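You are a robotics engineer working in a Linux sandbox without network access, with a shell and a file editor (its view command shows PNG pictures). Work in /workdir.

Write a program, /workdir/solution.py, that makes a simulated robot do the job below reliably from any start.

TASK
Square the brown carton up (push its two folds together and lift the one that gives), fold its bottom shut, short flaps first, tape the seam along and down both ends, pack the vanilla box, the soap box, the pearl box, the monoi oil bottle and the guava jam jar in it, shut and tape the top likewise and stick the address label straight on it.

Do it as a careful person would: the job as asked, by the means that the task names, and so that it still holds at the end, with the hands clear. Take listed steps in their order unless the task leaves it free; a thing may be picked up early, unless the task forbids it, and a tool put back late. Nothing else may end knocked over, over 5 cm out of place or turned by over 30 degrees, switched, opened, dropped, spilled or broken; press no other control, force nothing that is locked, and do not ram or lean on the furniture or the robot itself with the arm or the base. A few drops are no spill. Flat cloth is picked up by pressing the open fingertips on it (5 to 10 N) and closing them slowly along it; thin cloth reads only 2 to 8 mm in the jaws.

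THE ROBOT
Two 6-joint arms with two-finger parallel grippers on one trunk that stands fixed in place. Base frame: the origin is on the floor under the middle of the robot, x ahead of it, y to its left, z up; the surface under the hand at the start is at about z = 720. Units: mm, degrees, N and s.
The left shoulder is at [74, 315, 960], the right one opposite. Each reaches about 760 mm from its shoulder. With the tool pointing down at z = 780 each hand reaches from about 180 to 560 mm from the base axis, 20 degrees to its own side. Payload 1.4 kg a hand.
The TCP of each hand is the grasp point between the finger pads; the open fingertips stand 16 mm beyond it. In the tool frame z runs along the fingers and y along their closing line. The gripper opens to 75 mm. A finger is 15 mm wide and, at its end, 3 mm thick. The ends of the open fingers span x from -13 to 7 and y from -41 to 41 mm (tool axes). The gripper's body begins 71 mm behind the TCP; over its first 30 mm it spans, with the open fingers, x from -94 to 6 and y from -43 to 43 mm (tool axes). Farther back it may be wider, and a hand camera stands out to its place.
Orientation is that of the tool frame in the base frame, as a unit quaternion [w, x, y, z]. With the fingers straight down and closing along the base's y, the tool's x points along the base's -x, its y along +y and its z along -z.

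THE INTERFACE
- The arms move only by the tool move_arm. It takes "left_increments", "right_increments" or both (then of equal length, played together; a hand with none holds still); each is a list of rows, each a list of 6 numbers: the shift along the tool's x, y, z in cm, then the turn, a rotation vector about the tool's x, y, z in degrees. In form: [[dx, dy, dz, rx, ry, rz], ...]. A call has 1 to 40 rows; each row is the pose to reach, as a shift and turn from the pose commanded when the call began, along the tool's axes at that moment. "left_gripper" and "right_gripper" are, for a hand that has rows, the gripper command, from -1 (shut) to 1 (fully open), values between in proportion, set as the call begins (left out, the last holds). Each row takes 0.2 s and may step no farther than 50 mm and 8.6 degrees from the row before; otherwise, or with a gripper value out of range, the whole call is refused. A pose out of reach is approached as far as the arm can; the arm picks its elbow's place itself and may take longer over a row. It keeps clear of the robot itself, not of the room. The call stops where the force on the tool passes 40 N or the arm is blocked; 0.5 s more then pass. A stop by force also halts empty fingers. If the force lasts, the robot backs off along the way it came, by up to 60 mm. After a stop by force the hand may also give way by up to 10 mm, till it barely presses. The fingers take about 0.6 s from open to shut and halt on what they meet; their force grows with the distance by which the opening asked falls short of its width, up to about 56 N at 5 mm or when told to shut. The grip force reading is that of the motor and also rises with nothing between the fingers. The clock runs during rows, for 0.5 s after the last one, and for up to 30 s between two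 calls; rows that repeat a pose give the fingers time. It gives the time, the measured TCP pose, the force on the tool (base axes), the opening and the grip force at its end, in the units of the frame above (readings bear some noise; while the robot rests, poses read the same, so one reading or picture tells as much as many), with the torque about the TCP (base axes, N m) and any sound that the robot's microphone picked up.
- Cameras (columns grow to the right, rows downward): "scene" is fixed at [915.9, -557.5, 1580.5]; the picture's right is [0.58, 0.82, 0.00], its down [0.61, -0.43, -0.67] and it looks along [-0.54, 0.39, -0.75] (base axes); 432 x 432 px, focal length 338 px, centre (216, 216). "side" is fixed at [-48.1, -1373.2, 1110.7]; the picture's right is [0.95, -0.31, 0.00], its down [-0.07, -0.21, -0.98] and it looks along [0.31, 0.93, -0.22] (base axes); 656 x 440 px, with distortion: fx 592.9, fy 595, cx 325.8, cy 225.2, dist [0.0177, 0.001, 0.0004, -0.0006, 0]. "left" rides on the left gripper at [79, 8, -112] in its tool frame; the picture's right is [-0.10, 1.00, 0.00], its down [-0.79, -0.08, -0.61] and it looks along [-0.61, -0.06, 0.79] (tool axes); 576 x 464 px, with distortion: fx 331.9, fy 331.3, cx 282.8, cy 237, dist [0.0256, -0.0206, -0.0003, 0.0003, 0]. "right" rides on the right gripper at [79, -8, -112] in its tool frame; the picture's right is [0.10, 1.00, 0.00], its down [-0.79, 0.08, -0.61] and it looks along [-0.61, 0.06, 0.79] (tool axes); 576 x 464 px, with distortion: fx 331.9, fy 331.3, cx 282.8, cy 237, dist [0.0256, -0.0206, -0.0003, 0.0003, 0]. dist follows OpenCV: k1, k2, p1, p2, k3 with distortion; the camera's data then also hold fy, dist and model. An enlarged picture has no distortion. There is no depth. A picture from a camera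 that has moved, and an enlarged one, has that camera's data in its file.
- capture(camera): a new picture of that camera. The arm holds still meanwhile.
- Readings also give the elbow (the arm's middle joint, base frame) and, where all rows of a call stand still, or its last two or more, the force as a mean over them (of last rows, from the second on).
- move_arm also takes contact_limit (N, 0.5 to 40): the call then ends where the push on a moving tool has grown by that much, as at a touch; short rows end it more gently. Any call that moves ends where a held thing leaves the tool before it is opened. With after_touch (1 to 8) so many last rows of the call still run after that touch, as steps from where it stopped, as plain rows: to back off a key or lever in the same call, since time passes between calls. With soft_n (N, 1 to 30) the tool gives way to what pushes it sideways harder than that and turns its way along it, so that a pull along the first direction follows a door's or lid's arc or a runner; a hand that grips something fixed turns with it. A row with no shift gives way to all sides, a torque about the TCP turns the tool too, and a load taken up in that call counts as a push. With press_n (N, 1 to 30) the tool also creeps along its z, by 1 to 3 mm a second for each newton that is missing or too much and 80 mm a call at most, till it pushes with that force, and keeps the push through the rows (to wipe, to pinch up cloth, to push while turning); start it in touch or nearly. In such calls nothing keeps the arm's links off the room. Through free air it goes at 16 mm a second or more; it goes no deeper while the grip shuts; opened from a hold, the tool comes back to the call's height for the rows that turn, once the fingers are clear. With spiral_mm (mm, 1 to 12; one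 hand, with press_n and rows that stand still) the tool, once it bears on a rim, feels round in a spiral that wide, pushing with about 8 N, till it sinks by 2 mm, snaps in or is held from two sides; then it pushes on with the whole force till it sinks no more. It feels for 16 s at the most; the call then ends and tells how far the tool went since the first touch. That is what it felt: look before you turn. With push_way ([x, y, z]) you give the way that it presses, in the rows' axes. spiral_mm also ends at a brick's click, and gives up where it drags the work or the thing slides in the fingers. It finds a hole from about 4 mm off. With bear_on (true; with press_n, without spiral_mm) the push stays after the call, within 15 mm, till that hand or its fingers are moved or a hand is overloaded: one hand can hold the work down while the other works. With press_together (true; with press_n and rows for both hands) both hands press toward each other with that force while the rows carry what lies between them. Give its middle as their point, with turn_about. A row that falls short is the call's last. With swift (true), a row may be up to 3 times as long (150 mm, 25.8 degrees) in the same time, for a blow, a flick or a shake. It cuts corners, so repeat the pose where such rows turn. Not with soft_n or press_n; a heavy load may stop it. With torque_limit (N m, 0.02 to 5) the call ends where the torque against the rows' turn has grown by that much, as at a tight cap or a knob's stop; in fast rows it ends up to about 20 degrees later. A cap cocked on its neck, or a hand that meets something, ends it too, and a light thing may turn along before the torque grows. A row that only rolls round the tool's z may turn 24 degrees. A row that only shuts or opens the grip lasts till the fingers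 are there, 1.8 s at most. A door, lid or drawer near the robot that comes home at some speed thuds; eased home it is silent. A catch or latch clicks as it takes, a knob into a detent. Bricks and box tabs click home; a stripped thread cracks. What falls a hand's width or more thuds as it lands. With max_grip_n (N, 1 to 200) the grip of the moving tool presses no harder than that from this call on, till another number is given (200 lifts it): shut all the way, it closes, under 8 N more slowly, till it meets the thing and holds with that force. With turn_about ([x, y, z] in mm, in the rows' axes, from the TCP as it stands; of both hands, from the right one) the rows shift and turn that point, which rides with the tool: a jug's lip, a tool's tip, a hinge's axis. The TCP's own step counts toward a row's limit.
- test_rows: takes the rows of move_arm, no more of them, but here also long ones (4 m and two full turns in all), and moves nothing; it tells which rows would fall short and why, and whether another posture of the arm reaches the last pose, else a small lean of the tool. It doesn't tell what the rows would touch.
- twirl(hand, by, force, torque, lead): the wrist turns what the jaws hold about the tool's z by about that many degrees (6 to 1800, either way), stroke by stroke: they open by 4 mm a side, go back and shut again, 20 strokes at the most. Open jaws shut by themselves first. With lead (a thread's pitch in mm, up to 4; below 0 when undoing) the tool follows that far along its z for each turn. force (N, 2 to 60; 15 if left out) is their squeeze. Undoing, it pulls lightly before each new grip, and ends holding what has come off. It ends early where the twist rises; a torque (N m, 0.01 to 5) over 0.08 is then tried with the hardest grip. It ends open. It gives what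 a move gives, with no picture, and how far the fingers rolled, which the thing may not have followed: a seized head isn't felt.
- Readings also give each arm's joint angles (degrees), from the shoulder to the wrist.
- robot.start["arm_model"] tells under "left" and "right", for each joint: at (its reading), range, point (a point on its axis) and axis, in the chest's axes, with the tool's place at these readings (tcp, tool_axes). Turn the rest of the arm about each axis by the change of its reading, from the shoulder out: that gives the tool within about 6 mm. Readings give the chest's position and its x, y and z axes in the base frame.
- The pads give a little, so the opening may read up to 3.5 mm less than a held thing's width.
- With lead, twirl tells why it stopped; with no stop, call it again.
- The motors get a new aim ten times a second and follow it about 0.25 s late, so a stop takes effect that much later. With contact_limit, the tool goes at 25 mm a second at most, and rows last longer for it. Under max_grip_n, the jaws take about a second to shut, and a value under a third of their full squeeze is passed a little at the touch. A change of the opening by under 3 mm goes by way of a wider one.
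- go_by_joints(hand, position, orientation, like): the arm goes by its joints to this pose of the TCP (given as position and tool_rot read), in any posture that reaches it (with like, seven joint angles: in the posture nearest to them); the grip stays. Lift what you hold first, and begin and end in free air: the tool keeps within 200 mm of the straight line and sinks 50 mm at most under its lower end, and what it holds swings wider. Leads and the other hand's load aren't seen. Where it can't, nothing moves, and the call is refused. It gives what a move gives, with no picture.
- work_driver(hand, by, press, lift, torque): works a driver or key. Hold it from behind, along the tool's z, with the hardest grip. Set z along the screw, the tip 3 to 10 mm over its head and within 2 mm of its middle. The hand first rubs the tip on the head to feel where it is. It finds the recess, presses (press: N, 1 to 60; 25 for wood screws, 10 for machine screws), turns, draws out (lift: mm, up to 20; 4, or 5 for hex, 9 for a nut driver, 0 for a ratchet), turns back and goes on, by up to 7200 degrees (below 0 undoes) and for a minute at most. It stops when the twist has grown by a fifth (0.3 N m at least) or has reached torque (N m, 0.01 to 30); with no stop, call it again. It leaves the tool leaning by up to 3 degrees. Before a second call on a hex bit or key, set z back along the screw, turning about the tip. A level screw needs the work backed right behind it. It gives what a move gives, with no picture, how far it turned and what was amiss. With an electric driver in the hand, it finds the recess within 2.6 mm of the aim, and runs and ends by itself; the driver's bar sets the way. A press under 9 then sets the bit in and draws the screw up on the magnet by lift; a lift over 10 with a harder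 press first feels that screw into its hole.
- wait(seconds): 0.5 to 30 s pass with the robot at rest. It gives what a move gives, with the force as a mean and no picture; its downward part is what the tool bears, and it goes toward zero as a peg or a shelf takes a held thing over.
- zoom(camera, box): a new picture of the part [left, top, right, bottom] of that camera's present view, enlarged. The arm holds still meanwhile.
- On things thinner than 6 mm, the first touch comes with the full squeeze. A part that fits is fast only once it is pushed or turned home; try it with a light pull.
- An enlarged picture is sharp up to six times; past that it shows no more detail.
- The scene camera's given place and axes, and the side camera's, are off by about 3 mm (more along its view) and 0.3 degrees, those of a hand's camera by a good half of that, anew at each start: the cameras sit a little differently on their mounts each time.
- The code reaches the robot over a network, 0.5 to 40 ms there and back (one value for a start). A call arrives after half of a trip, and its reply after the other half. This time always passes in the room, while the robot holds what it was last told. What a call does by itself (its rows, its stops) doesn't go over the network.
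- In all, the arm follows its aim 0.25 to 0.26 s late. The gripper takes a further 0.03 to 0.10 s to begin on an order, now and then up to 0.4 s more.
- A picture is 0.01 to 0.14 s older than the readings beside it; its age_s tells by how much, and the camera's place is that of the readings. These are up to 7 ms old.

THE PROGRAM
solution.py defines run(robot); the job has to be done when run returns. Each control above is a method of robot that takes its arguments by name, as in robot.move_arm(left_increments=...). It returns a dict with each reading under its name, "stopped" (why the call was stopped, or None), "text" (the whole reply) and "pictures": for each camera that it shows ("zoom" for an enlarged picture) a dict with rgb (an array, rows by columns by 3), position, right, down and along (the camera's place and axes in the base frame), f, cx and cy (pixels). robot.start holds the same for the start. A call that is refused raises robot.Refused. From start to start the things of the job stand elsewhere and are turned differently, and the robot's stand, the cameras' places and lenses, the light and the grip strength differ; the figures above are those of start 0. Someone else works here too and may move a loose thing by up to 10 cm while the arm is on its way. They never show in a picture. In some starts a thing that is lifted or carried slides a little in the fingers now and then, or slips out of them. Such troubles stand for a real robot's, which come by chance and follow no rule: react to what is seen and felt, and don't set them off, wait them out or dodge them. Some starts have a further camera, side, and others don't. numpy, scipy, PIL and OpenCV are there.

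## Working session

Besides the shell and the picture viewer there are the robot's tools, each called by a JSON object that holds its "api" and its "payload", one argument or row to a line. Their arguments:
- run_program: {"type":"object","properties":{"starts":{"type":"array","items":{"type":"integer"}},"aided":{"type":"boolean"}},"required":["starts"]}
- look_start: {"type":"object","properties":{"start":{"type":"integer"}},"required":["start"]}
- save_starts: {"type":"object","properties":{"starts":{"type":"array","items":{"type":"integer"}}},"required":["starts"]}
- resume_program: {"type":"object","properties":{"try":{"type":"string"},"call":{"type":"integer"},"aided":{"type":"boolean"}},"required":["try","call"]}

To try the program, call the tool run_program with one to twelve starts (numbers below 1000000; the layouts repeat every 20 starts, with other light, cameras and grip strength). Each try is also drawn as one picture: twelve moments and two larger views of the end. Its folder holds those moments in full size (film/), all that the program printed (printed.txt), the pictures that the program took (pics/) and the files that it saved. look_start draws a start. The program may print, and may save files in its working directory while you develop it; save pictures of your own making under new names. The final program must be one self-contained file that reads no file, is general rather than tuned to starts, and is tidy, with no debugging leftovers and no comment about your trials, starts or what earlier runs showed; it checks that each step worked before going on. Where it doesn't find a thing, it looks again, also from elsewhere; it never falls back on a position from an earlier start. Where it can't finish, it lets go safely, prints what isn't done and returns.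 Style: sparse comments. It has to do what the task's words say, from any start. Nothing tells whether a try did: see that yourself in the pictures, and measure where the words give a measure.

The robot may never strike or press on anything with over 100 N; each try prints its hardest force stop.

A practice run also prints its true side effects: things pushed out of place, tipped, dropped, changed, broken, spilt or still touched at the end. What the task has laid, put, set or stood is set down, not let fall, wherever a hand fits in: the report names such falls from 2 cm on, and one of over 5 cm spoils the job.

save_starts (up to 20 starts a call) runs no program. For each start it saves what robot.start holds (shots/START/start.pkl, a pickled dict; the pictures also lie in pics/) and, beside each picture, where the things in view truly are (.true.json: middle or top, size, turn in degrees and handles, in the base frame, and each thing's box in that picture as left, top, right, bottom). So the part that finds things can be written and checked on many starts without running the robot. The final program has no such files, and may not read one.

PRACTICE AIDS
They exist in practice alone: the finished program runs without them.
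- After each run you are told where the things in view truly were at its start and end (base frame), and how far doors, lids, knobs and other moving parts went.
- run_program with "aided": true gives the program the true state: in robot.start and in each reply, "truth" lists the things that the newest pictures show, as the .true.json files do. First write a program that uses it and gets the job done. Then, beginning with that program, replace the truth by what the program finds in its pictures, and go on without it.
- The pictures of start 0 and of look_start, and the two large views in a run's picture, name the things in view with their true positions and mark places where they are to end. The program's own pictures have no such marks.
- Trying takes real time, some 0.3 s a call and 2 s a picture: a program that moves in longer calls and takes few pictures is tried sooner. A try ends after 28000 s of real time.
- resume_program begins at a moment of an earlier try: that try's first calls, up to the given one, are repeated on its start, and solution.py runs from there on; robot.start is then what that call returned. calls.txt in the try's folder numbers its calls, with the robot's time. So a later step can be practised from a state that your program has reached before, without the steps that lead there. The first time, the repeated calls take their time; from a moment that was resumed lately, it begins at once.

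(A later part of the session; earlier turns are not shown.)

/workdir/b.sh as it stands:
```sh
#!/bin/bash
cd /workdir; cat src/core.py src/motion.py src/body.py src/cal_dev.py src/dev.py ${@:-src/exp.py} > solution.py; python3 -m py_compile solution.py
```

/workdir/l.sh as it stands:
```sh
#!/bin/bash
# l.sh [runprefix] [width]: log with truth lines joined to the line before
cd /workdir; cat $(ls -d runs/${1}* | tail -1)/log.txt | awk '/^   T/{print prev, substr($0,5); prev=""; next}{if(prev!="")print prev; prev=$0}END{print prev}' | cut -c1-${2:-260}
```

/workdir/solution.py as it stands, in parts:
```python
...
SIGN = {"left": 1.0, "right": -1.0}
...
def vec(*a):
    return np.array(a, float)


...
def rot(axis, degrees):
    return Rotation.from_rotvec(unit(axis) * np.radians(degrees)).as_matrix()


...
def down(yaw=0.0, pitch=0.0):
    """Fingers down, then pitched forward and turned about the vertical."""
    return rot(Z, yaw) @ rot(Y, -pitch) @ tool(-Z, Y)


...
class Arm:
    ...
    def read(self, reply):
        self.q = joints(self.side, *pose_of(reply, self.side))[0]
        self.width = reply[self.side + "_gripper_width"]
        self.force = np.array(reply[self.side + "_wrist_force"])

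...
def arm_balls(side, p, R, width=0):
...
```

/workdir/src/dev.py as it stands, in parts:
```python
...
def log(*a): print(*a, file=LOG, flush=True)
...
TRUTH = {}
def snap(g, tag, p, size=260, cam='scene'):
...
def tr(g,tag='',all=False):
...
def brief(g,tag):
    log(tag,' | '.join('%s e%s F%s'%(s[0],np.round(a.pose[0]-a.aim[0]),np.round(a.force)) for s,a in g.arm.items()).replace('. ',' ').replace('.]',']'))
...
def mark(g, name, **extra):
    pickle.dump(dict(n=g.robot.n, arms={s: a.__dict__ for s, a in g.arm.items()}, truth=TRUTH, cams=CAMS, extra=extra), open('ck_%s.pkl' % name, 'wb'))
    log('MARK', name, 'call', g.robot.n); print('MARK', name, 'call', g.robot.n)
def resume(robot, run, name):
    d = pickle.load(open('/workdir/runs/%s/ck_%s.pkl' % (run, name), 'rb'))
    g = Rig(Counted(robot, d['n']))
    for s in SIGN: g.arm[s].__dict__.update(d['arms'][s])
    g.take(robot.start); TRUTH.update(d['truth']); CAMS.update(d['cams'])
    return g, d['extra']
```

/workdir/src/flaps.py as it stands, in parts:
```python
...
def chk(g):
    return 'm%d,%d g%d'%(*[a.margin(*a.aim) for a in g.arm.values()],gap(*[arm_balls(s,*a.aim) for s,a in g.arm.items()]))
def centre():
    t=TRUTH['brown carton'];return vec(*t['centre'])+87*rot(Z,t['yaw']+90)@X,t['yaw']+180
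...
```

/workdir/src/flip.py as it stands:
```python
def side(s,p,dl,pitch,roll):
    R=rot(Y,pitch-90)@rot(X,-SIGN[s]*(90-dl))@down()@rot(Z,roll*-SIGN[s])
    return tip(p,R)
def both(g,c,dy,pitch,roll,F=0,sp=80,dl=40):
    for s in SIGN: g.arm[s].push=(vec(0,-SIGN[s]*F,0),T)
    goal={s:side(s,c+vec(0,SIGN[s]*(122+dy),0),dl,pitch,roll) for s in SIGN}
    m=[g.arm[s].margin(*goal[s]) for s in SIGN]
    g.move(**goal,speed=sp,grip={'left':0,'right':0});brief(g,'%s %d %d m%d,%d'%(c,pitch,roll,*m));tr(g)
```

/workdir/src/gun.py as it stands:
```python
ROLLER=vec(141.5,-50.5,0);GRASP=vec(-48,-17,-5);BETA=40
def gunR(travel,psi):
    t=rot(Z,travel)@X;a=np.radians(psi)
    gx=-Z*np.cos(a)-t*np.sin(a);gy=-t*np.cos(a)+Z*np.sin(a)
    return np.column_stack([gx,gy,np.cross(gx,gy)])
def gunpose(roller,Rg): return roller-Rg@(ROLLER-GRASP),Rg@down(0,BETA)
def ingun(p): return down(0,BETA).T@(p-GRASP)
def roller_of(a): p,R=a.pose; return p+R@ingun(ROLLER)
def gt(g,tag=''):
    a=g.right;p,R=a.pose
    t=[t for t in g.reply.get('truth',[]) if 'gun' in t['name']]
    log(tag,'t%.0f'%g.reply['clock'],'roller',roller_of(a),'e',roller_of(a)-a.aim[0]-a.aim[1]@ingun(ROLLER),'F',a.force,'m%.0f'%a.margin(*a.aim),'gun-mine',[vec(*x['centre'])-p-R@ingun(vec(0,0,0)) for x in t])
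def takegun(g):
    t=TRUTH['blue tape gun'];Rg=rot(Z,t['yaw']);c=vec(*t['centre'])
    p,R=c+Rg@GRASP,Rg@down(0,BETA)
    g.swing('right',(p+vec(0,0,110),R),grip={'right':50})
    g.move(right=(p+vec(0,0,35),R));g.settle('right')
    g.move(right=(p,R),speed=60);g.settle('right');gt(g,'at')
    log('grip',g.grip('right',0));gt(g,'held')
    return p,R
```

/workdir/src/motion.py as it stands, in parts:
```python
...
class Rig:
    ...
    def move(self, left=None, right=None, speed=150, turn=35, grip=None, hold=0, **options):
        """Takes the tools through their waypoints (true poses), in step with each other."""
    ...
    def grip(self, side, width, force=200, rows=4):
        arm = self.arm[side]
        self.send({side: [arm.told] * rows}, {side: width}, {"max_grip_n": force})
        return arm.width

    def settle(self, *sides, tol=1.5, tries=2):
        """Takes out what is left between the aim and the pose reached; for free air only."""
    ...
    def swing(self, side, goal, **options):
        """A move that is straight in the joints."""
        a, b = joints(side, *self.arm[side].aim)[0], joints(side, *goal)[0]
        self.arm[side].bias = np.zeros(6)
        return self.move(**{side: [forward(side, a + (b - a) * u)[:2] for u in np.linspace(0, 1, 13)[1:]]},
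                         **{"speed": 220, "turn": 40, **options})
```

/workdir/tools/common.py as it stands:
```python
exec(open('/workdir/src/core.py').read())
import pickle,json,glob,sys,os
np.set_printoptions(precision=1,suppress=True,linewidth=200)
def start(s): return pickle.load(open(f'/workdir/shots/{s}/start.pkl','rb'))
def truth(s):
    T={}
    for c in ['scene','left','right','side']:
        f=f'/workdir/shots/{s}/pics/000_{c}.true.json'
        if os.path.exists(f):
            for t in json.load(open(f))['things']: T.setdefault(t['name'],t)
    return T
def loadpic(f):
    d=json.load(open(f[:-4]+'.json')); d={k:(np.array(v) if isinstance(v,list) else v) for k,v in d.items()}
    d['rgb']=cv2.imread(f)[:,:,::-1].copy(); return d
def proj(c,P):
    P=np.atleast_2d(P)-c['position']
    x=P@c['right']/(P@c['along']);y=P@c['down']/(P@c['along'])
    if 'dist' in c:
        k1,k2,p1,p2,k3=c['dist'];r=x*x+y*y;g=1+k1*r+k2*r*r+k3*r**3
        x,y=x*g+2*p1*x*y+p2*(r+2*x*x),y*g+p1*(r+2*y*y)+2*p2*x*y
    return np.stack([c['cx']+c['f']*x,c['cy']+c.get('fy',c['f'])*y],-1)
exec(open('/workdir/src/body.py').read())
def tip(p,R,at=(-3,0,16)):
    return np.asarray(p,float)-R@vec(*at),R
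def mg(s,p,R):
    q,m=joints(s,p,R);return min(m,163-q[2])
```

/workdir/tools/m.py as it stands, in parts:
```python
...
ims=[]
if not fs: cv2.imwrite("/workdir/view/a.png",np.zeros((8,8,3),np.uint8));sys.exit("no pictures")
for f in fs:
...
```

View /workdir/start0/pics/000_scene.png

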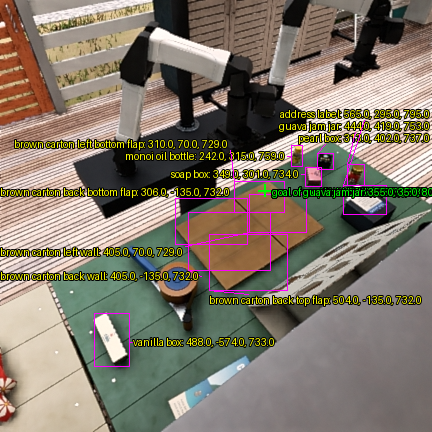

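```bash
cd /workdir; ls runs | tr '\n' ' '; ls shots | tr '\n' ' '; cat tools/cal1.py; cat shots/0/pics/*scene.true.json | head -c 3500
```

```text
002_start10 003_start0 004_start0 004_start1 004_start5 005_start0 006_start0 006_start1 006_start5 007_start19 007_start4 008_start0 009_start0 010_start0 011_start0 012_start0 013_start0 014_start0 015_start0 016_start0 017_start0 018_start0 019_start0 020_start0 021_start0 022_start0 023_start0 024_start0 025_start0 026_start0 027_start0 028_start0 029_start0 030_start0 031_start0 032_start0 033_start0 034_start0 035_start0 036_start0 0 1 10 11 12 13 14 15 16 17 18 19 2 3 4 5 6 7 8 9 exec(open('tools/common.py').read())
from scipy.ndimage import map_coordinates,gaussian_filter1d
import scipy.sparse as sp
run=sys.argv[1]
t,data=pickle.load(open(f'runs/{run}/cal.pkl','rb'))
N=len(data)
Rc=rot(Z,t['yaw']+90);c0=np.array(t['centre']);c0[2]=0
def norm(pic,uv):
    K=np.array([[pic['f'],0,pic['cx']],[0,pic['fy'],pic['cy']],[0,0,1]])
    xy=cv2.undistortPoints(np.float64(uv).reshape(-1,1,2)+0.5,K,np.array(pic['dist'])).reshape(-1,2)
    return np.c_[xy,np.ones(len(xy))]
gm={s:np.median([d[5]['rgb'].max(2) for d in data if d[0]==s],0) for s in SIGN}
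gs={s:np.percentile([d[5]['rgb'].max(2) for d in data if d[0]==s],70,axis=0) for s in SIGN}
mask={s:cv2.erode(np.uint8(gs[s]>85)*255,np.ones((9,9),np.uint8)) for s in SIGN}
sift=cv2.SIFT_create(1200)
F=[]
for d in data:
    k,de=sift.detectAndCompute(cv2.cvtColor(d[5]['rgb'],cv2.COLOR_RGB2GRAY),mask[d[0]])
    F.append((norm(d[5],np.array([a.pt for a in k])-0.25),de))
C=np.array([d[5]['position'] for d in data]);Rs=np.array([np.column_stack([d[5][k] for k in('right','down','along')]) for d in data])
Rs=Rotation.from_matrix(Rs).as_matrix()
bf=cv2.BFMatcher();I=[];J=[];A=[];B=[]
for i in range(N):
  for j in range(i):
    m=[a for a,b in bf.knnMatch(F[i][1],F[j][1],k=2) if a.distance<0.7*b.distance]
    if len(m)<15: continue
    a=F[i][0][[x.queryIdx for x in m]];b=F[j][0][[x.trainIdx for x in m]]
    E,inl=cv2.findEssentialMat(a[:,:2],b[:,:2],np.eye(3),cv2.RANSAC,0.999,0.003)
    inl=inl.ravel()>0
    if inl.sum()<14 or np.linalg.norm(C[i]-C[j])<40: continue
    a,b=a[inl][:60],b[inl][:60]
    I+=[i]*len(a);J+=[j]*len(a);A.append(a);B.append(b)
I,J,A,B=np.array(I),np.array(J),np.vstack(A),np.vstack(B);print(len(I),np.bincount(np.r_[I,J],minlength=N))
def epi(C1,R1,C2,R2):
    a=np.einsum('nij,nj->ni',R1[I],A);b=np.einsum('nij,nj->ni',R2[J],B);t=C2[J]-C1[I]
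    n1=np.cross(t,a);n2=np.cross(t,b)
    return 332*np.einsum('ni,ni->n',n1,b)/np.sqrt((n1**2).sum(1)+(n2**2).sum(1))
ED=[((-141,-280,733.5),(-141,-60,733.5),0),((141,-60,733.5),(141,-280,733.5),0),((-62,-286.5,733.5),(-135,-286.5,733.5),0),((135,-286.5,733.5),(62,-286.5,733.5),0),((50,-290,733.5),(-50,-290,733.5),0),
((-132,116.5,727.3),(-62,116.5,727.3),0),((62,116.5,727.3),(132,116.5,727.3),0),((-50,120,727.2),(50,120,727.2),0),((-130,-53.5,733.5),(-62,-53.5,733.5),1),((62,-53.5,733.5),(130,-53.5,733.5),1),((-62,-46.5,732.5),(-130,-46.5,732.5),1),((130,-46.5,732.5),(62,-46.5,732.5),1)]
def cam(i):
    c=dict(data[i][5]);c['position']=C[i];c['right'],c['down'],c['along']=Rs[i].T;return c
def measure(rng):
    K=[];P=[];D=[];U=[]
    for i in range(N):
        c=cam(i);im=c['rgb'].astype(float);f=im[...,0] if rng<8 else 255*(im[...,0]-im[...,1])/(im.sum(2)+30)*3
        for a,b,kind in ED:
            if kind and rng>=8: continue
            a=c0+Rc@vec(*a);b=c0+Rc@vec(*b);n=int(np.linalg.norm(b-a)/10)
            p=a+np.linspace(0,1,n)[:,None]*(b-a);d=unit(b-a);o=np.cross(Z,d)
            if ((p-C[i])@c['along']).min()<50: continue
            u=proj(c,p)-0.5;tg=proj(c,p+d)-0.5-u;nn=np.c_[-tg[:,1],tg[:,0]];nn/=np.linalg.norm(nn,axis=1)[:,None]
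            nn*=np.sign(((proj(c,p+o)-0.5-u)*nn).sum(1))[:,None]
            s=np.arange(-rng,rng+.1,.5);S=u[:,None]+s[None,:,None]*nn[:,None]
            pr=map_coordinates(f,[S[...,1],S[...,0]],order=1,mode='nearest');ok=map_coordinates(mask[data[i][0]],[S[...,1],S[...,0]],order=0,cval=0)>0
            g=-gaussian_filter1d(pr,1.2,order=1,axis=1,mode='nearest')*ok
            for k in range(n):
                j=g[k].argmax()
                if g[k,j]<6 or j in(0,len(s)-1) or not ok[k,max(j-4,0):j+5].all(): continue
                w=g[k,j-1:j+2];dj=0.5*(w[0]-w[2])/(w[0]-2*w[1]+w[2]-1e-9)
                K.append(i);P.append(p[k]);D.append(d);U.append(norm(c,u[k]+(s[j]+dj*.5)*nn[k])[0])
    return map(np.array,(K,P,D,U))
def edg(C,R):
    n=np.cross(P-C[K],D);n=np.einsum('nji,nj->ni',R[K],n)
    return 332*(n*U).sum(1)/np.hypot(n[:,0],n[:,1])
def pert(k):
    if k<3: return C+np.eye(3)[k]*.01,Rs
    return C,from_rotvec(np.eye(3)[k-3]*.01)@Rs
C0,R0=C.copy(),Rs.copy()
for it,(rng,sc) in enumerate([(45,15),(45,8),(30,4),(20,3),(12,2),(7,1.5),(5,1),(4,.7),(4,.7),(3,.6)]):
  K,P,D,U=measure(rng)
  for _ in range(3):
    r1=epi(C,Rs,C,Rs);r2=edg(C,Rs);rows=[];cols=[];v=[]
    for k in range(6):
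        Cp,Rp=pert(k);n1=np.arange(len(r1))
        for idx,rr in((I,epi(Cp,Rp,C,Rs)),(J,epi(C,Rs,Cp,Rp))): rows.append(n1);cols.append(idx*6+k);v.append((rr-r1)/.01)
        rows.append(len(r1)+np.arange(len(r2)));cols.append(K*6+k);v.append((edg(Cp,Rp)-r2)/.01)
    Jm=sp.csr_matrix((np.concatenate(v),(np.concatenate(rows),np.concatenate(cols))),shape=(len(r1)+len(r2),N*6))
    r=np.r_[r1,r2];w=1/(1+(r/sc)**2)/sc**2;w[:len(r1)]*=0.3
    x0=np.c_[C-C0,np.degrees(Rotation.from_matrix(Rs@R0.transpose(0,2,1)).as_rotvec())].ravel();pw=np.tile([1/8**2]*3+[1/4**2]*3,N)
    dx=-np.linalg.solve((Jm.T@sp.diags(w)@Jm).toarray()+np.diag(pw),Jm.T@(w*r)+pw*x0).reshape(N,6)
    C=C+dx[:,:3];Rs=from_rotvec(dx[:,3:])@Rs
  print(rng,len(r2),np.median(abs(r1)).round(2),np.median(abs(r2)).round(2))
H=np.linalg.inv((Jm.T@sp.diags(w)@Jm).toarray()+np.diag(pw));sd=np.sqrt(np.diag(H)).reshape(N,6)
out=[]
for i,(side,qm,q,qprev,(p,R),pic) in enumerate(data):
    Q=Rs[i]@R0[i].T;Rt=Q@R;pt=C[i]+Q@(p-C0[i])
    out.append((side,qm,q,qprev,p,R,pt,Rt,sd[i]))
pickle.dump(out,open(f'runs/{run}/true.pkl','wb'))
{"time_s": 0.0, "things": [{"name": "brown carton", "centre": [405.0, 35.0, 722.0], "size": [240.0, 111.0, 4.0], "yaw": -90.0, "tilt": 0, "foot_top_z": [720.0, 723.0]}, {"name": "vanilla box", "centre": [488.0, -574.0, 733.0], "size": [130.0, 36.0, 26.0], "yaw": 179.0, "tilt": 0, "foot_top_z": [720.0, 746.0], "box": [94, 313, 129, 366]}, {"name": "brown carton inside", "top": [355.0, 35.0, 808.0], "size": [228.0, 158.0], "yaw": -90.0}, {"name": "soap box", "centre": [349.0, 301.0, 734.0], "size": [72.0, 46.0, 28.0], "yaw": -39.0, "tilt": 0, "foot_top_z": [720.0, 748.0], "box": [305, 167, 321, 186]}, {"name": "pearl box", "centre": [313.0, 402.0, 737.0], "size": [52.0, 52.0, 35.0], "yaw": 36.0, "tilt":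 0, "foot_top_z": [720.0, 755.0], "box": [317, 153, 333, 169]}, {"name": "monoi oil bottle", "centre": [242.0, 315.0, 759.0], "size": [36.0, 36.0, 78.0], "yaw": 64.0, "tilt": 0, "foot_top_z": [720.0, 798.0], "box": [291, 145, 302, 166]}, {"name": "guava jam jar", "centre": [444.0, 419.0, 753.0], "size": [46.0, 46.0, 66.0], "yaw": -56.0, "tilt": 0, "foot_top_z": [720.0, 786.0], "box": [347, 164, 364, 185]}, {"name": "address label", "centre": [565.0, 295.0, 795.0], "size": [76.0, 114.0, 0.0], "yaw": -90.0, "tilt": 0, "foot_top_z": [794.0, 796.0], "box": [343, 185, 386, 214]}, {"name": "brown carton back bottom flap", "centre": [306.0, -135.0, 732.0], "handles": [[271.0, -174.0, 732.0]], "moves": "turns", "axis": [0.0, -1.0, 0.0], "pivot": [349.0, -135.0, 732.0], "now": 0.0, "shut_open": [90.0, 0.0], "box": [175, 198, 247, 244]}, {"name": "brown carton front bottom flap", "centre": [306.0, 35.0, 722.0], "handles": [[271.0, 74.0, 722.0]], "moves": "turns", "axis": [0.0, 1.0, 0.0], "pivot": [349.0, 35.0, 722.0], "now": 0.0, "shut_open": [90.0, 0.0]}, {"name": "brown carton right bottom flap", "centre": [310.0, -170.0, 725.0], "handles": [[275.0, -143.0, 724.0]], "moves": "turns", "axis": [0.0, 1.0, -0.03], "pivot": [353.0, -170.0, 725.0], "now": -0.0, "shut_open": [90.0, 0.0]}, {"name": "brown carton left bottom flap", "centre": [310.0, 70.0, 729.0], "handles": [[275.0, 43.0, 730.0]], "moves": "turns", "axis": [0.0, -1.0, 0.03], "pivot": [353.0, 70.0, 729.0], "now": 0.0, "shut_open": [90.0, 0.0], "box": [234, 181, 284, 212]}, {"name": "brown carton back wall", "centre": [405.0, -135.0, 732.0], "moves": "turns", "axis": [-1.0, 0.0, 0.0], "pivot": [405.0, -255.0, 730.0], "now": 178.0, "shut_open": [90.0, 0.0], "box": [188, 212, 270, 270]}, {"name": "brown carton right wall", "centre":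 [405.0, -170.0, 725.0], "moves": "turns", "axis": [-1.0, 0.0, 0.0], "pivot": [405.0, -85.0, 723.0], "now": 2.0, "shut_open": [90.0, 0.0]}, {"name": "brown carton left wall", "centre": [405.0, 70.0, 729.0], "moves": "turns", "axis": [-1.0, 0.0, 0.0], "pivot": [405.0, -15.0, 730.0], "now": 2.0, "shut_open": [90.0, 0.0], "box": [249, 194, 306, 232]}, {"name": "brown carton back top flap", "centre": [504.0, -135.0, 732.0], "handles": [[539.0, -135.0, 732.0]], "moves": "turns", "axis": [0.0, 1.0, 0.0], "pivot": [461.0, -135.0, 732.0], "now": 0.0, "shut_open": [90.0, 0.0], "box": [209, 234, 287, 290]}]}
```

```bash
cd /workdir
cat > tools/k5.py <<'E'
exec(open('tools/common.py').read())
def side(s,p,yaw,dl,pitch,roll):
    R=rot(Z,yaw)@rot(Y,pitch-90)@rot(X,-SIGN[s]*(90-dl))@down()@rot(Z,roll*-SIGN[s])
    return tip(p+rot(Z,yaw)@Y*SIGN[s]*88,R)
for K,yaw in [((420,-80,846),18),((500,-130,846),18),((360,-60,846),18),((420,0,915),0),((500,-50,915),0),((360,0,915),0),((420,0,793),0),((500,-50,793),0),((360,0,793),0)]:
  for dl,pitch in [(25,30),(25,60),(25,90),(35,30),(35,60),(35,90)]:
    o=[]
    for roll in(-120,-90,-60,0,60,90,120):
        P={s:side(s,vec(*K),yaw,dl,pitch,roll) for s in SIGN}
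        o.append('%3d,%3d/%3d'%(*[mg(s,*P[s]) for s in SIGN],min((lambda b:(b[:,2]-b[:,3]).min()-720)(arm_balls(s,*P[s])) for s in SIGN)))
    print(K,yaw,dl,pitch,' '.join(o))
E
python3 tools/k5.py; cat runs/035_start0/solution.py | tail -22; ./l.sh 035 | tail -5
```

```text
(420, -80, 846) 18 25 30  -6,-47/100   0,-43/ 94   5,-10/ 61   8, 10/ 57   0, 10/104  -5, 10/ 72 -25, 10/ 53
(420, -80, 846) 18 25 60  12,-58/117  15,-25/ 86  18,  5/ 73  20, 19/111  14, 18/ 90 -16, 20/ 68 -48, 22/ 63
(420, -80, 846) 18 25 90  22,-42/ 94  26,-10/ 83  29, -5/ 94  31,-11/121  -5, -6/ 73 -36, -1/ 69 -54,  1/ 73
(420, -80, 846) 18 35 30   5,-39/106  12, -6/108  12, 17/ 75  12, 16/ 68   7, 16/112   0, 15/ 83 -26, 15/ 61
(420, -80, 846) 18 35 60  17,-38/120  20, -6/111  22, 24/ 97  23, 27/119  15, 27/108 -15, 28/ 84 -47, 28/ 77
(420, -80, 846) 18 35 90  30,-30/119  34,  1/112  37,  7/119  36,  2/122   1,  6/ 91 -30,  9/ 88 -60, 12/ 91
(500, -130, 846) 18 25 30  12,-25/ 92  17,-57/ 94  21,-33/ 61  23, -1/ 57  18,-15/100   4,-15/ 72 -25, -5/ 53
(500, -130, 846) 18 25 60  36,-53/117  39,-38/ 86  42,-10/ 73  45,-21/111  13,-20/ 90 -17,-20/ 68 -48,-20/ 63
(500, -130, 846) 18 25 90  47,-50/ 94  50,-35/ 83  48,-33/ 94  45,-38/121  -6,-33/ 73 -38,-30/ 69 -54,-31/ 73
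(500, -130, 846) 18 35 30  22,-58/106  26,-26/108  30,  5/ 75  31, 15/ 68  24, 14/112   4, 14/ 83 -25, 14/ 61
(500, -130, 846) 18 35 60  40,-51/120  44,-18/111  47, 12/ 97  47,  6/119  15,  3/108 -15,  8/ 84 -46, 16/ 77
(500, -130, 846) 18 35 90  55,-38/119  55,-25/112  54,-24/119  51,-29/122   0,-25/ 91 -32,-22/ 88 -59,-23/ 91
(360, -60, 846) 18 25 30 -21,-59/100 -13,-29/ 94  -6,  2/ 61  -3, 10/ 57 -15, 10/104 -23, 10/ 72 -29, 10/ 53
(360, -60, 846) 18 25 60  -1,-51/117   1,-18/ 86   3, 13/ 73   5, 20/111   3, 20/ 90 -17, 21/ 68 -49, 21/ 63
(360, -60, 846) 18 25 90   7,-37/ 94  11, -5/ 83  14, 11/ 94  15, 10/121  -5, 13/ 73 -37, 15/ 69 -53, 17/ 73
(360, -60, 846) 18 35 30  -5,-30/106   0,  2/108   0, 15/ 75  -1, 18/ 68  -6, 17/112 -15, 16/ 83 -27, 16/ 61
(360, -60, 846) 18 35 60   3,-31/120   6,  1/111   8, 28/ 97   8, 27/119   3, 27/108 -17, 27/ 84 -49, 27/ 77
(360, -60, 846) 18 35 90  15,-24/119  19,  7/112  21, 22/119  20, 20/122   0, 22/ 91 -32, 24/ 88 -58, 26/ 91
(420, 0, 915) 0 25 30   8,  8/169  10, 10/163  14, 14/130  23, 23/126  26, 26/173  22, 22/141  -7, -7/122
(420, 0, 915) 0 25 60  17, 17/186  29, 29/155  29, 29/142  27, 27/180  25, 25/159  18, 18/137 -12,-12/132
(420, 0, 915) 0 25 90  21, 21/163  24, 24/152  24, 24/163  23, 23/190  23, 23/142  17, 17/138 -14,-14/142
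(420, 0, 915) 0 35 30   5,  5/175   8,  8/177  12, 12/144  19, 19/137  20, 20/181  18, 18/152  -8, -8/130
(420, 0, 915) 0 35 60  18, 18/189  30, 30/180  35, 35/166  39, 39/188  36, 36/177  18, 18/153 -12,-12/146
(420, 0, 915) 0 35 90  21, 21/188  35, 35/181  34, 34/188  33, 33/191  33, 33/160  17, 17/157 -14,-14/160
(500, -50, 915) 0 25 30  11,  0/169  32, 25/163  36, 24/130  35, 22/126  33, 20/173  18, 20/141 -12,  1/122
(500, -50, 915) 0 25 60  23,  1/186  34, 24/155  33, 23/142  30, 22/180  29, 21/159  10, 21/137 -20,  3/132
(500, -50, 915) 0 25 90  26,  1/163  26, 23/152  26, 23/163  25, 19/190  24, 23/142   4, 23/138 -26,  3/142
(500, -50, 915) 0 35 30  11,  2/175  30, 25/177  34, 29/144  41, 34/137  43, 32/181  18, 29/152 -11,  0/130
(500, -50, 915) 0 35 60  22,  5/189  45, 35/180  44, 35/166  42, 33/188  40, 32/177  11, 30/153 -19,  0/146
(500, -50, 915) 0 35 90  26,  5/188  34, 27/181  26, 23/188  21, 17/191  34, 26/160   8, 29/157 -22,  0/160
(360, 0, 915) 0 25 30  -4, -4/169  -2, -2/163   1,  1/130   9,  9/126  11, 11/173   9,  9/141  -8, -8/122
(360, 0, 915) 0 25 60  10, 10/186  15, 15/155  20, 20/142  26, 26/180  23, 23/159  17, 17/137 -14,-14/132
(360, 0, 915) 0 25 90  25, 25/163  25, 25/152  25, 25/163  24, 24/190  23, 23/142  14, 14/138 -17,-17/142
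(360, 0, 915) 0 35 30  -6, -6/175  -3, -3/177   0,  0/144   6,  6/137   6,  6/181   4,  4/152  -9, -9/130
(360, 0, 915) 0 35 60  12, 12/189  17, 17/180  22, 22/166  27, 27/188  22, 22/177  16, 16/153 -15,-15/146
(360, 0, 915) 0 35 90  25, 25/188  36, 36/181  35, 35/188  34, 34/191  33, 33/160  15, 15/157 -16,-16/160
(420, 0, 793) 0 25 30  -6, -6/ 47  -1, -1/ 41   5,  5/  8  16, 16/  4  16, 16/ 51  12, 12/ 19  -7, -7/  0
(420, 0, 793) 0 25 60  17, 17/ 64  23, 23/ 33  28, 28/ 20  27, 27/ 58  25, 25/ 37  18, 18/ 15 -12,-12/ 10
(420, 0, 793) 0 25 90  21, 21/ 41  24, 24/ 30  24, 24/ 41  23, 23/ 68  23, 23/ 20  17, 17/ 16 -14,-14/ 20
(420, 0, 793) 0 35 30  -7, -7/ 53   0,  0/ 55   6,  6/ 22  16, 16/ 15  14, 14/ 59   9,  9/ 30  -8, -8/  8
(420, 0, 793) 0 35 60  18, 18/ 67  22, 22/ 58  27, 27/ 44  35, 35/ 66  34, 34/ 55  18, 18/ 31 -12,-12/ 24
(420, 0, 793) 0 35 90  21, 21/ 66  35, 35/ 59  34, 34/ 66  33, 33/ 69  33, 33/ 38  17, 17/ 35 -14,-14/ 38
(500, -50, 793) 0 25 30  11,  0/ 47  16, 24/ 41  21, 24/  8  29, 22/  4  29, 20/ 51  18, 20/ 19 -12,  1/  0
(500, -50, 793) 0 25 60  23,  1/ 64  34, 24/ 33  33, 23/ 20  30, 22/ 58  29, 21/ 37  10, 21/ 15 -20,  3/ 10
(500, -50, 793) 0 25 90  26,  1/ 41  26, 23/ 30  26, 23/ 41  25, 23/ 68  24, 23/ 20   4, 23/ 16 -26,  3/ 20
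(500, -50, 793) 0 35 30  11,  2/ 53  18, 20/ 55  23, 26/ 22  30, 34/ 15  28, 32/ 59  18, 29/ 30 -11,  0/  8
(500, -50, 793) 0 35 60  22,  5/ 67  45, 35/ 58  44, 35/ 44  42, 33/ 66  40, 32/ 55  11, 30/ 31 -19,  0/ 24
(500, -50, 793) 0 35 90  26,  5/ 66  36, 33/ 59  36, 33/ 66  30, 26/ 69  34, 33/ 38   8, 30/ 35 -22,  0/ 38
(360, 0, 793) 0 25 30 -26,-26/ 47 -20,-20/ 41 -11,-11/  8   2,  2/  4   2,  2/ 51  -2, -2/ 19  -9, -9/  0
(360, 0, 793) 0 25 60   5,  5/ 64   8,  8/ 33  13, 13/ 20  22, 22/ 58  23, 23/ 37  17, 17/ 15 -14,-14/ 10
(360, 0, 793) 0 25 90  23, 23/ 41  25, 25/ 30  25, 25/ 41  24, 24/ 68  23, 23/ 20  14, 14/ 16 -17,-17/ 20
(360, 0, 793) 0 35 30 -27,-27/ 53 -19,-19/ 55 -10,-10/ 22   1,  1/ 15   0,  0/ 59  -6, -6/ 30 -14,-14/  8
(360, 0, 793) 0 35 60   4,  4/ 67   7,  7/ 58  12, 12/ 44  19, 19/ 66  19, 19/ 55  16, 16/ 31 -15,-15/ 24
(360, 0, 793) 0 35 90  25, 25/ 66  31, 31/ 59  35, 35/ 66  34, 34/ 69  33, 33/ 38  15, 15/ 35 -16,-16/ 38
class Tape:
    def __init__(s,g,off=12):
        s.g=g;s.K,s.yaw=centre();s.t=rot(Z,s.yaw+180)@X;s.top=s.K+57.5*Z+np.cross(Z,s.t)*off
    def __call__(s,a,z,psi,f=(0,0),sp=50,pic=None,at=None):
        g=s.g;g.right.push=(s.t*f[0]+Z*f[1],ingun(ROLLER))
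        g.move(right=gunpose(s.top+s.t*a+Z*z,gunR(s.yaw+180,psi)),speed=sp,hold=2)
        r=roller_of(g.right)-s.top;F=g.right.force-Z*-4.5;v=np.cross(Z,s.t);gx=g.right.pose[1]@down(0,BETA).T@X
        log('%d %d %d %s %s'%(a,z,psi,f,chk(g)),'at %.0f,%.0f,%.0f psi%.0f'%(r@s.t,r@v,r[2],np.degrees(np.arctan2(-gx@s.t,-gx[2]))),'F %.0f,%.0f,%.0f'%(F@s.t,F@v,F[2]));tr(g)
        if pic: s.pic(pic,a if at is None else at)
    def pic(s,pic,a): snap(s.g,pic,s.top+s.t*a,120);snap(s.g,pic,s.top+s.t*a+10*Z,100,'side')
def run(robot):
    g,_=resume(robot,'034_start0','wall')
    roll=Tape(g);K,yaw=roll.K,roll.yaw;t=roll.t
    hp=lambda h:tip(K+rot(Z,yaw)@vec(20,45,57.5+h),rot(Z,yaw-90)@down(0,40))
    roll(145,-50,50);roll(145,-12,50)
    g.left.push=(-10*Z+5*t,T);g.move(left=hp(0))
    roll(137,-12,50,(-6,0));roll(137,-30,50,(-6,0));roll(137,-52,52,(-6,0),pic='wall',at=120)
    roll(137,-52,44,(-6,0));roll(140,-52,36,(-6,0));roll(143,-52,28,(-6,0),pic='a',at=120);roll(146,-52,20,(-6,0))
    g.left.push=(-8*Z,T);g.move(left=hp(0))
    roll(175,-40,30,pic='b',at=120)
    roll(175,60,30,pic='c',at=120)
    mark(g,'cut')
   truth b fbf=89.8 lbf=89.8 bbf=90.1 rbf=89.8 lw=87.8 bw=92.2 rw=87.8 [([400.0, 93.0, 861.0], -158.0, 90)]
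175 60 30 (0, 0) m59,20 g223 at 174,2,55 psi29 F 1,0,-2   t316 w=88  C400,93,861 y-158 t90
   truth c fbf=89.8 lbf=89.8 bbf=90.0 rbf=89.8 lw=87.8 bw=92.1 rw=87.8 [([400.0, 93.0, 861.0], -158.0, 90)]
   truth c fbf=89.8 lbf=89.8 bbf=90.0 rbf=89.8 lw=87.8 bw=92.1 rw=87.8 [([400.0, 93.0, 861.0], -158.0, 90)]
MARK cut call 173
```

```bash
cd /workdir; cat > tools/t6.py <<'E'
exec(open('tools/common.py').read())
ims=[]
for s in range(20):
    c=start(s)['pictures']['scene'];T=truth(s)
    ims.append(cv2.resize(c['rgb'][:,:,::-1],(380,380),interpolation=cv2.INTER_AREA));cv2.putText(ims[-1],str(s),(5,20),0,.7,(0,255,255),2)
    t=T['brown carton'];Rc=rot(Z,t['yaw']+90);o=vec(*t['centre'])
    f=lambda n:'%4d,%4d'%tuple((Rc.T@(vec(*T[n]['centre'])-o))[:2]) if n in T else '   ?     '
    print('%2d'%s,'%d,%4d,%3d'%(o[0],o[1],t['yaw']+90),'|'.join(f(n) for n in('vanilla box','soap box','pearl box','monoi oil bottle','guava jam jar','address label','blue tape gun')),[int(T[n]['yaw']) for n in ('vanilla box','soap box','address label','blue tape gun') if n in T],np.round(c['position']).astype(int).tolist(),c['rgb'].shape[:2],int(c['f']),'side' in start(s)['pictures'])
cv2.imwrite('view/a.png',np.vstack([np.hstack(ims[i:i+5]) for i in range(0,20,5)]))
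E
python3 tools/t6.py
```

```text
 0 405,  35,  0   83,-609| -56, 266| -92, 367|-163, 280|  39, 384| 160, 260|   ?      [179, -39, -90] [916, -558, 1580] (432, 432) 338 True
 1 355, -15,  0   93,-566|  30, 203| -21, 311| -79, 227|  54, 393| 160, 260|   ?      [2, 98, -90] [977, -423, 1587] (432, 432) 344 True
 2 361, 122, 14   78,-615|  80, 430| -27, 253| -22, 327| 120, 174| 239, 250|   ?      [-177, 159, -99] [864, 440, 1745] (432, 432) 323 True
 3 491,   6,  3  175,-574| 121, 298|  35, 423|  79, 188| -43, 399| 226, 319|   ?      [-4, 3, -106] [240, 536, 1738] (432, 432) 383 True
 4 505, -15,  0   93,-611| -82, 387|  65, 352|-134, 223| -11, 271| 160, 260|   ?      [85, -88, -90] [883, 544, 1549] (432, 432) 388 True
 5 425,  64,  1 -127,-634| -12, 384| -31, 228|-112, 253|-145, 336| 112, 298|   ?      [1, -144, -91] [576, -800, 1639] (432, 432) 370 True
 6 456,  64,  2  -18,-566|   2, 432| 122, 267|   0, 204| -92, 243| 221, 264|   ?      [-61, 4, -94] [826, 624, 1608] (432, 432) 395 TrueTraceback (most recent call last):
  File "/workdir/tools/t6.py", line 6, in <module>
    t=T['brown carton'];Rc=rot(Z,t['yaw']+90);o=vec(*t['centre'])
      ~^^^^^^^^^^^^^^^^
KeyError: 'brown carton'
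```

View /workdir/view/a.png

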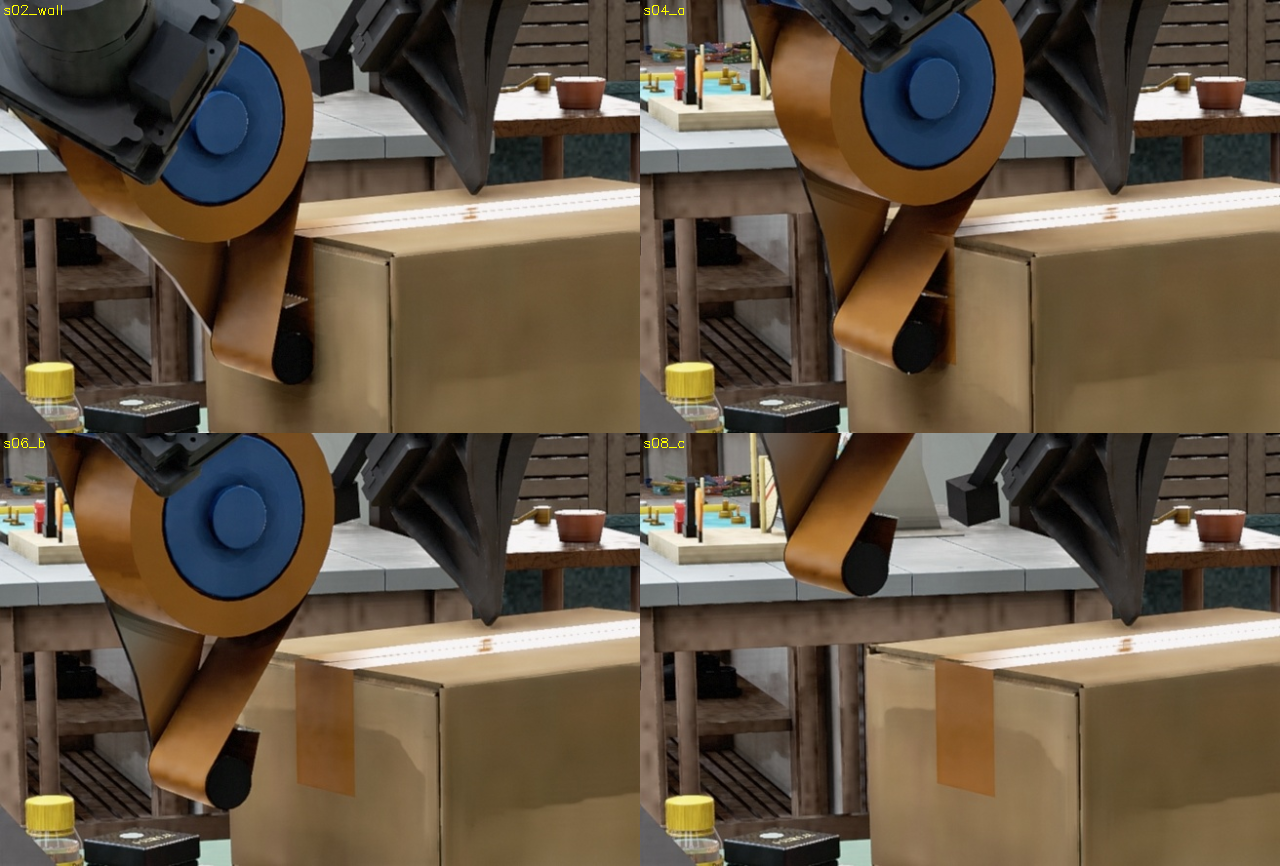

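```bash
cd /workdir; cat >> tools/common.py <<'E'
def flat(T):
    if 'brown carton' in T: t=T['brown carton'];return vec(*t['centre']),t['yaw']+90
    t=T['brown carton back wall'];a=t['axis'];yaw=np.degrees(np.arctan2(-a[1],-a[0]))
    return vec(*t['centre'])+rot(Z,yaw)@vec(0,170,-10),yaw
E
sed -i "s/t=T\['brown carton'\];Rc=rot(Z,t\['yaw'\]+90);o=vec(\*t\['centre'\])/o,yw=flat(T);Rc=rot(Z,yw)/; s/t\['yaw'\]+90)/yw)/" tools/t6.py; python3 tools/t6.py | tail -13
```

```text
 7 508, 109,  3   49,-658|  35, 297|  32, 179| -91, 206| -84, 276| 170, 211|   ?      [-101, 165, -107] [197, 567, 1756] (432, 432) 422 True
 8 493,  56,  2   97,-550| 176, 347|  -2, 379|  -4, 178|  70, 263| 275, 301|   ?      [-177, -17, -92] [355, 793, 1561] (432, 432) 421 True
 9 396, 164, 23 -263,-572| 108, 181|  -4, 259|  53, 406| 193, 342| 247, 191|   ?      [-153, 24, -90] [982, 190, 1724] (432, 432) 318 True
10 505,  35,  0   31,-618| -11, 214|  46, 299|-146, 222| -64, 324| 160, 260|   ?      [71, 0, -90] [212, -1002, 1391] (432, 432) 447 True
11 377,  29, -4  145,-545|  75, 205| 103, 366|  23, 434|-110, 273| 205, 286|   ?      [-47, -14, -75] [864, -474, 1689] (432, 432) 356 True
12 526, 164,  4  128,-578|-109, 217|  19, 290| 134, 387| -41, 380| 155, 210|   ?      [-11, -72, -82] [1222, 2, 1595] (432, 432) 286 True
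13 489, 162, -2  -28,-531|-113, 416| -79, 216|-205, 381|  48, 408| 104, 283|  68,-375 [18, -33, -100, 14] [32, -449, 1684] (432, 432) 375 True
14 405, 135,  0   38,-583| -15, 235| -21, 318|-117, 216| -27, 401| 160, 260|   ?      [-175, 161, -90] [1074, -98, 1559] (432, 432) 316 True
15 347, 112,  8   83,-580|  76, 408| 133, 269| 187, 132|   4, 303| 281, 273|   ?      [-13, -6, -82] [841, -504, 1597] (432, 432) 357 True
16 419,  83, 15 -125,-584|  46, 188| 185, 352|   9, 336| -25, 258| 268, 247| -42,-370 [174, 32, -112, 5] [990, -425, 1619] (432, 432) 328 True
17 455,  85,  0  104,-595| -74, 392|  65, 302|  25, 374|-138, 177| 160, 260|  19,-406 [115, 73, -90, 10] [743, 718, 1583] (432, 432) 428 True
18 417, 116,-21  103,-570|-140, 195| -65, 290|-198, 139|-256, 332|  51, 356| 152,-372 [77, 100, -120, 4] [817, -574, 1620] (432, 432) 324 True
19 520, 117, 10    8,-575|  25, 188|  69, 312| -85, 163| -27, 288| 218, 267|   ?      [-26, 75, -89] [243, -646, 1674] (432, 432) 525 True
```

View /workdir/view/a.png

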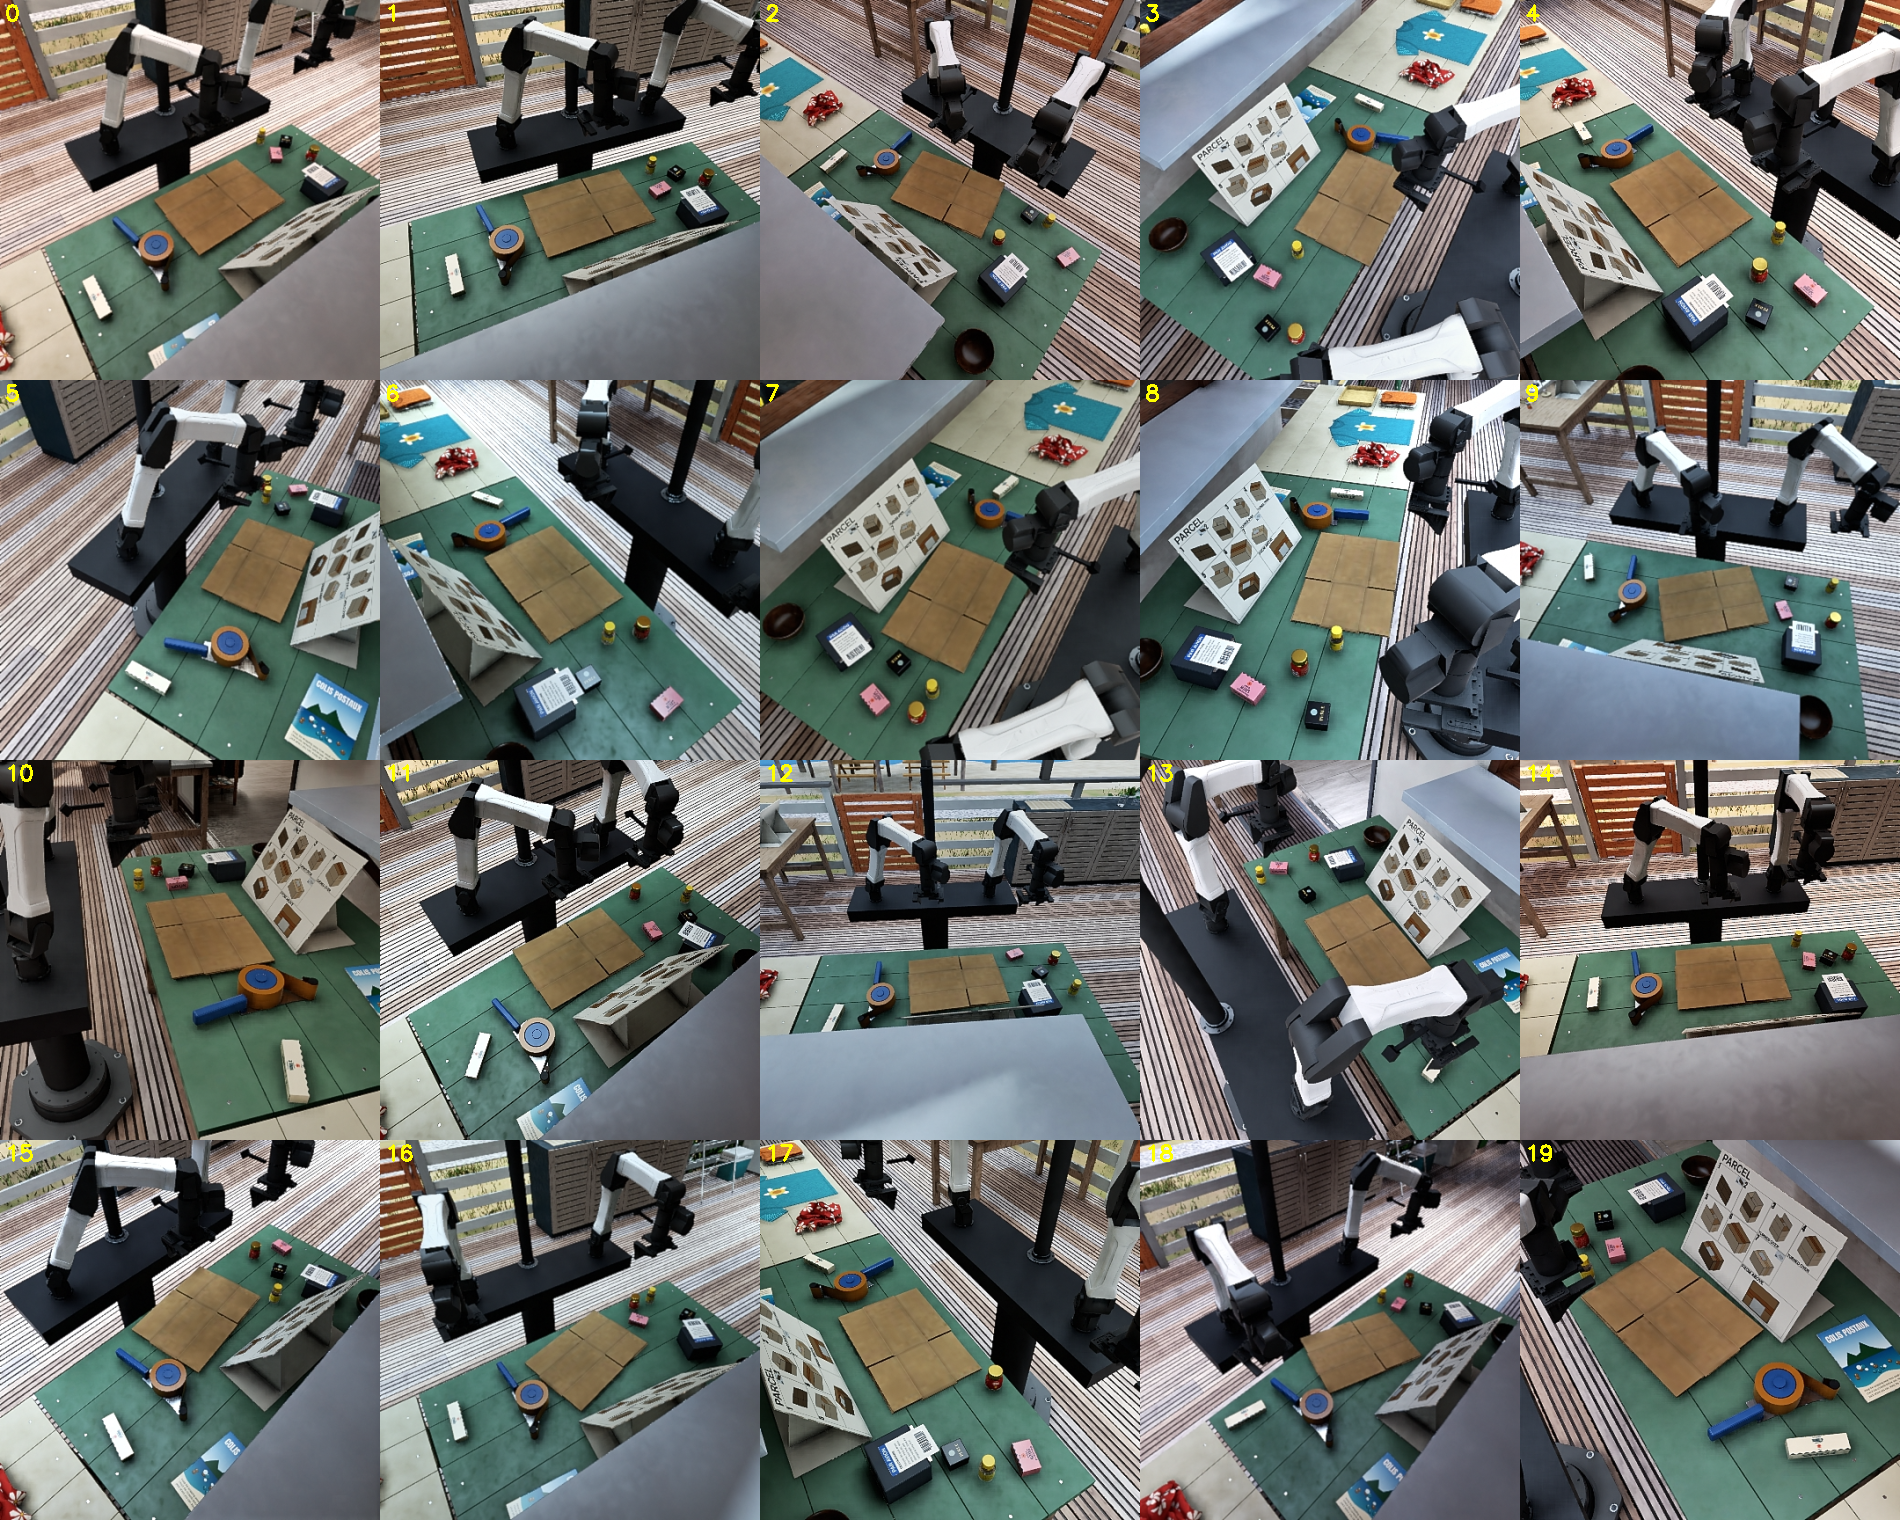

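```bash
cd /workdir; cat > src/exp.py <<'E'
def side2(s,p,yaw,dl,pitch,roll,gap=0):
    R=rot(Z,yaw)@rot(Y,pitch-90)@rot(X,-SIGN[s]*(90-dl))@down()@rot(Z,roll*-SIGN[s])
    return tip(p+rot(Z,yaw)@Y*SIGN[s]*(88+gap),R)
def two(g,p,yaw,pitch,roll,F=0,gap=0,dl=35,sp=80):
    for s in SIGN: g.arm[s].push=(rot(Z,yaw)@vec(0,-SIGN[s]*F,0),T)
    g.move(**{s:side2(s,p,yaw,dl,pitch,roll,gap) for s in SIGN},speed=sp,grip={'left':0,'right':0});brief(g,'%s %d %d %s'%(p,pitch,roll,chk(g)));tr(g)
def run(robot):
    g,_=resume(robot,'035_start0','cut')
    g.left.push=g.right.push=None
    p,R=g.left.aim;g.move(left=[(p+vec(-20,40,60),R),(vec(330,300,1000),down(-20,20))])
    Rg=rot(Z,10);c=vec(424,-371,749);p,R=c+Rg@GRASP,Rg@down(0,BETA)
    q,Q=g.right.aim
    g.move(right=(q+vec(0,-60,20),Q))
    g.swing('right',(p+vec(0,0,120),R));g.move(right=(p+vec(0,0,25),R));g.settle('right');gt(g,'above')
    g.right.load=None
    g.move(right=(p,R),speed=40);gt(g,'down');g.grip('right',50);g.move(right=(p+vec(0,0,110),R));gt(g,'left')
    snap(g,'gun',c,200);log(TRUTH['blue tape gun'])
    K,yaw=centre();log(K,yaw);P=K-15*Z
    for s in SIGN:
        p,R=side2(s,P,yaw,35,35,-55,40);g.swing(s,(p+80*Z,R),grip={s:0})
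    two(g,P,yaw,35,-55,gap=15);g.settle('left','right');mark(g,'pre')
    two(g,P,yaw,35,-55,sp=40);two(g,P,yaw,35,-55,F=7)
    Q=vec(410,0,915)
    two(g,P+40*Z,yaw,35,-55,F=7)
    for u in np.linspace(0,1,7): two(g,Q,0,35+55*u,-55+150*u,F=7)
    snap(g,'a',Q,240)
    two(g,vec(410,0,815),0,90,95,F=7);two(g,vec(410,0,790),0,90,95,F=7,sp=30)
    two(g,vec(410,0,790),0,90,95,gap=25,sp=40)
    snap(g,'b',Q,240)
    two(g,vec(410,0,900),0,90,60,gap=90)
    mark(g,'over')
E
./b.sh src/sq.py src/gun.py src/flip.py src/flaps.py src/tape.py src/exp.py
```

```text
(no output)
```

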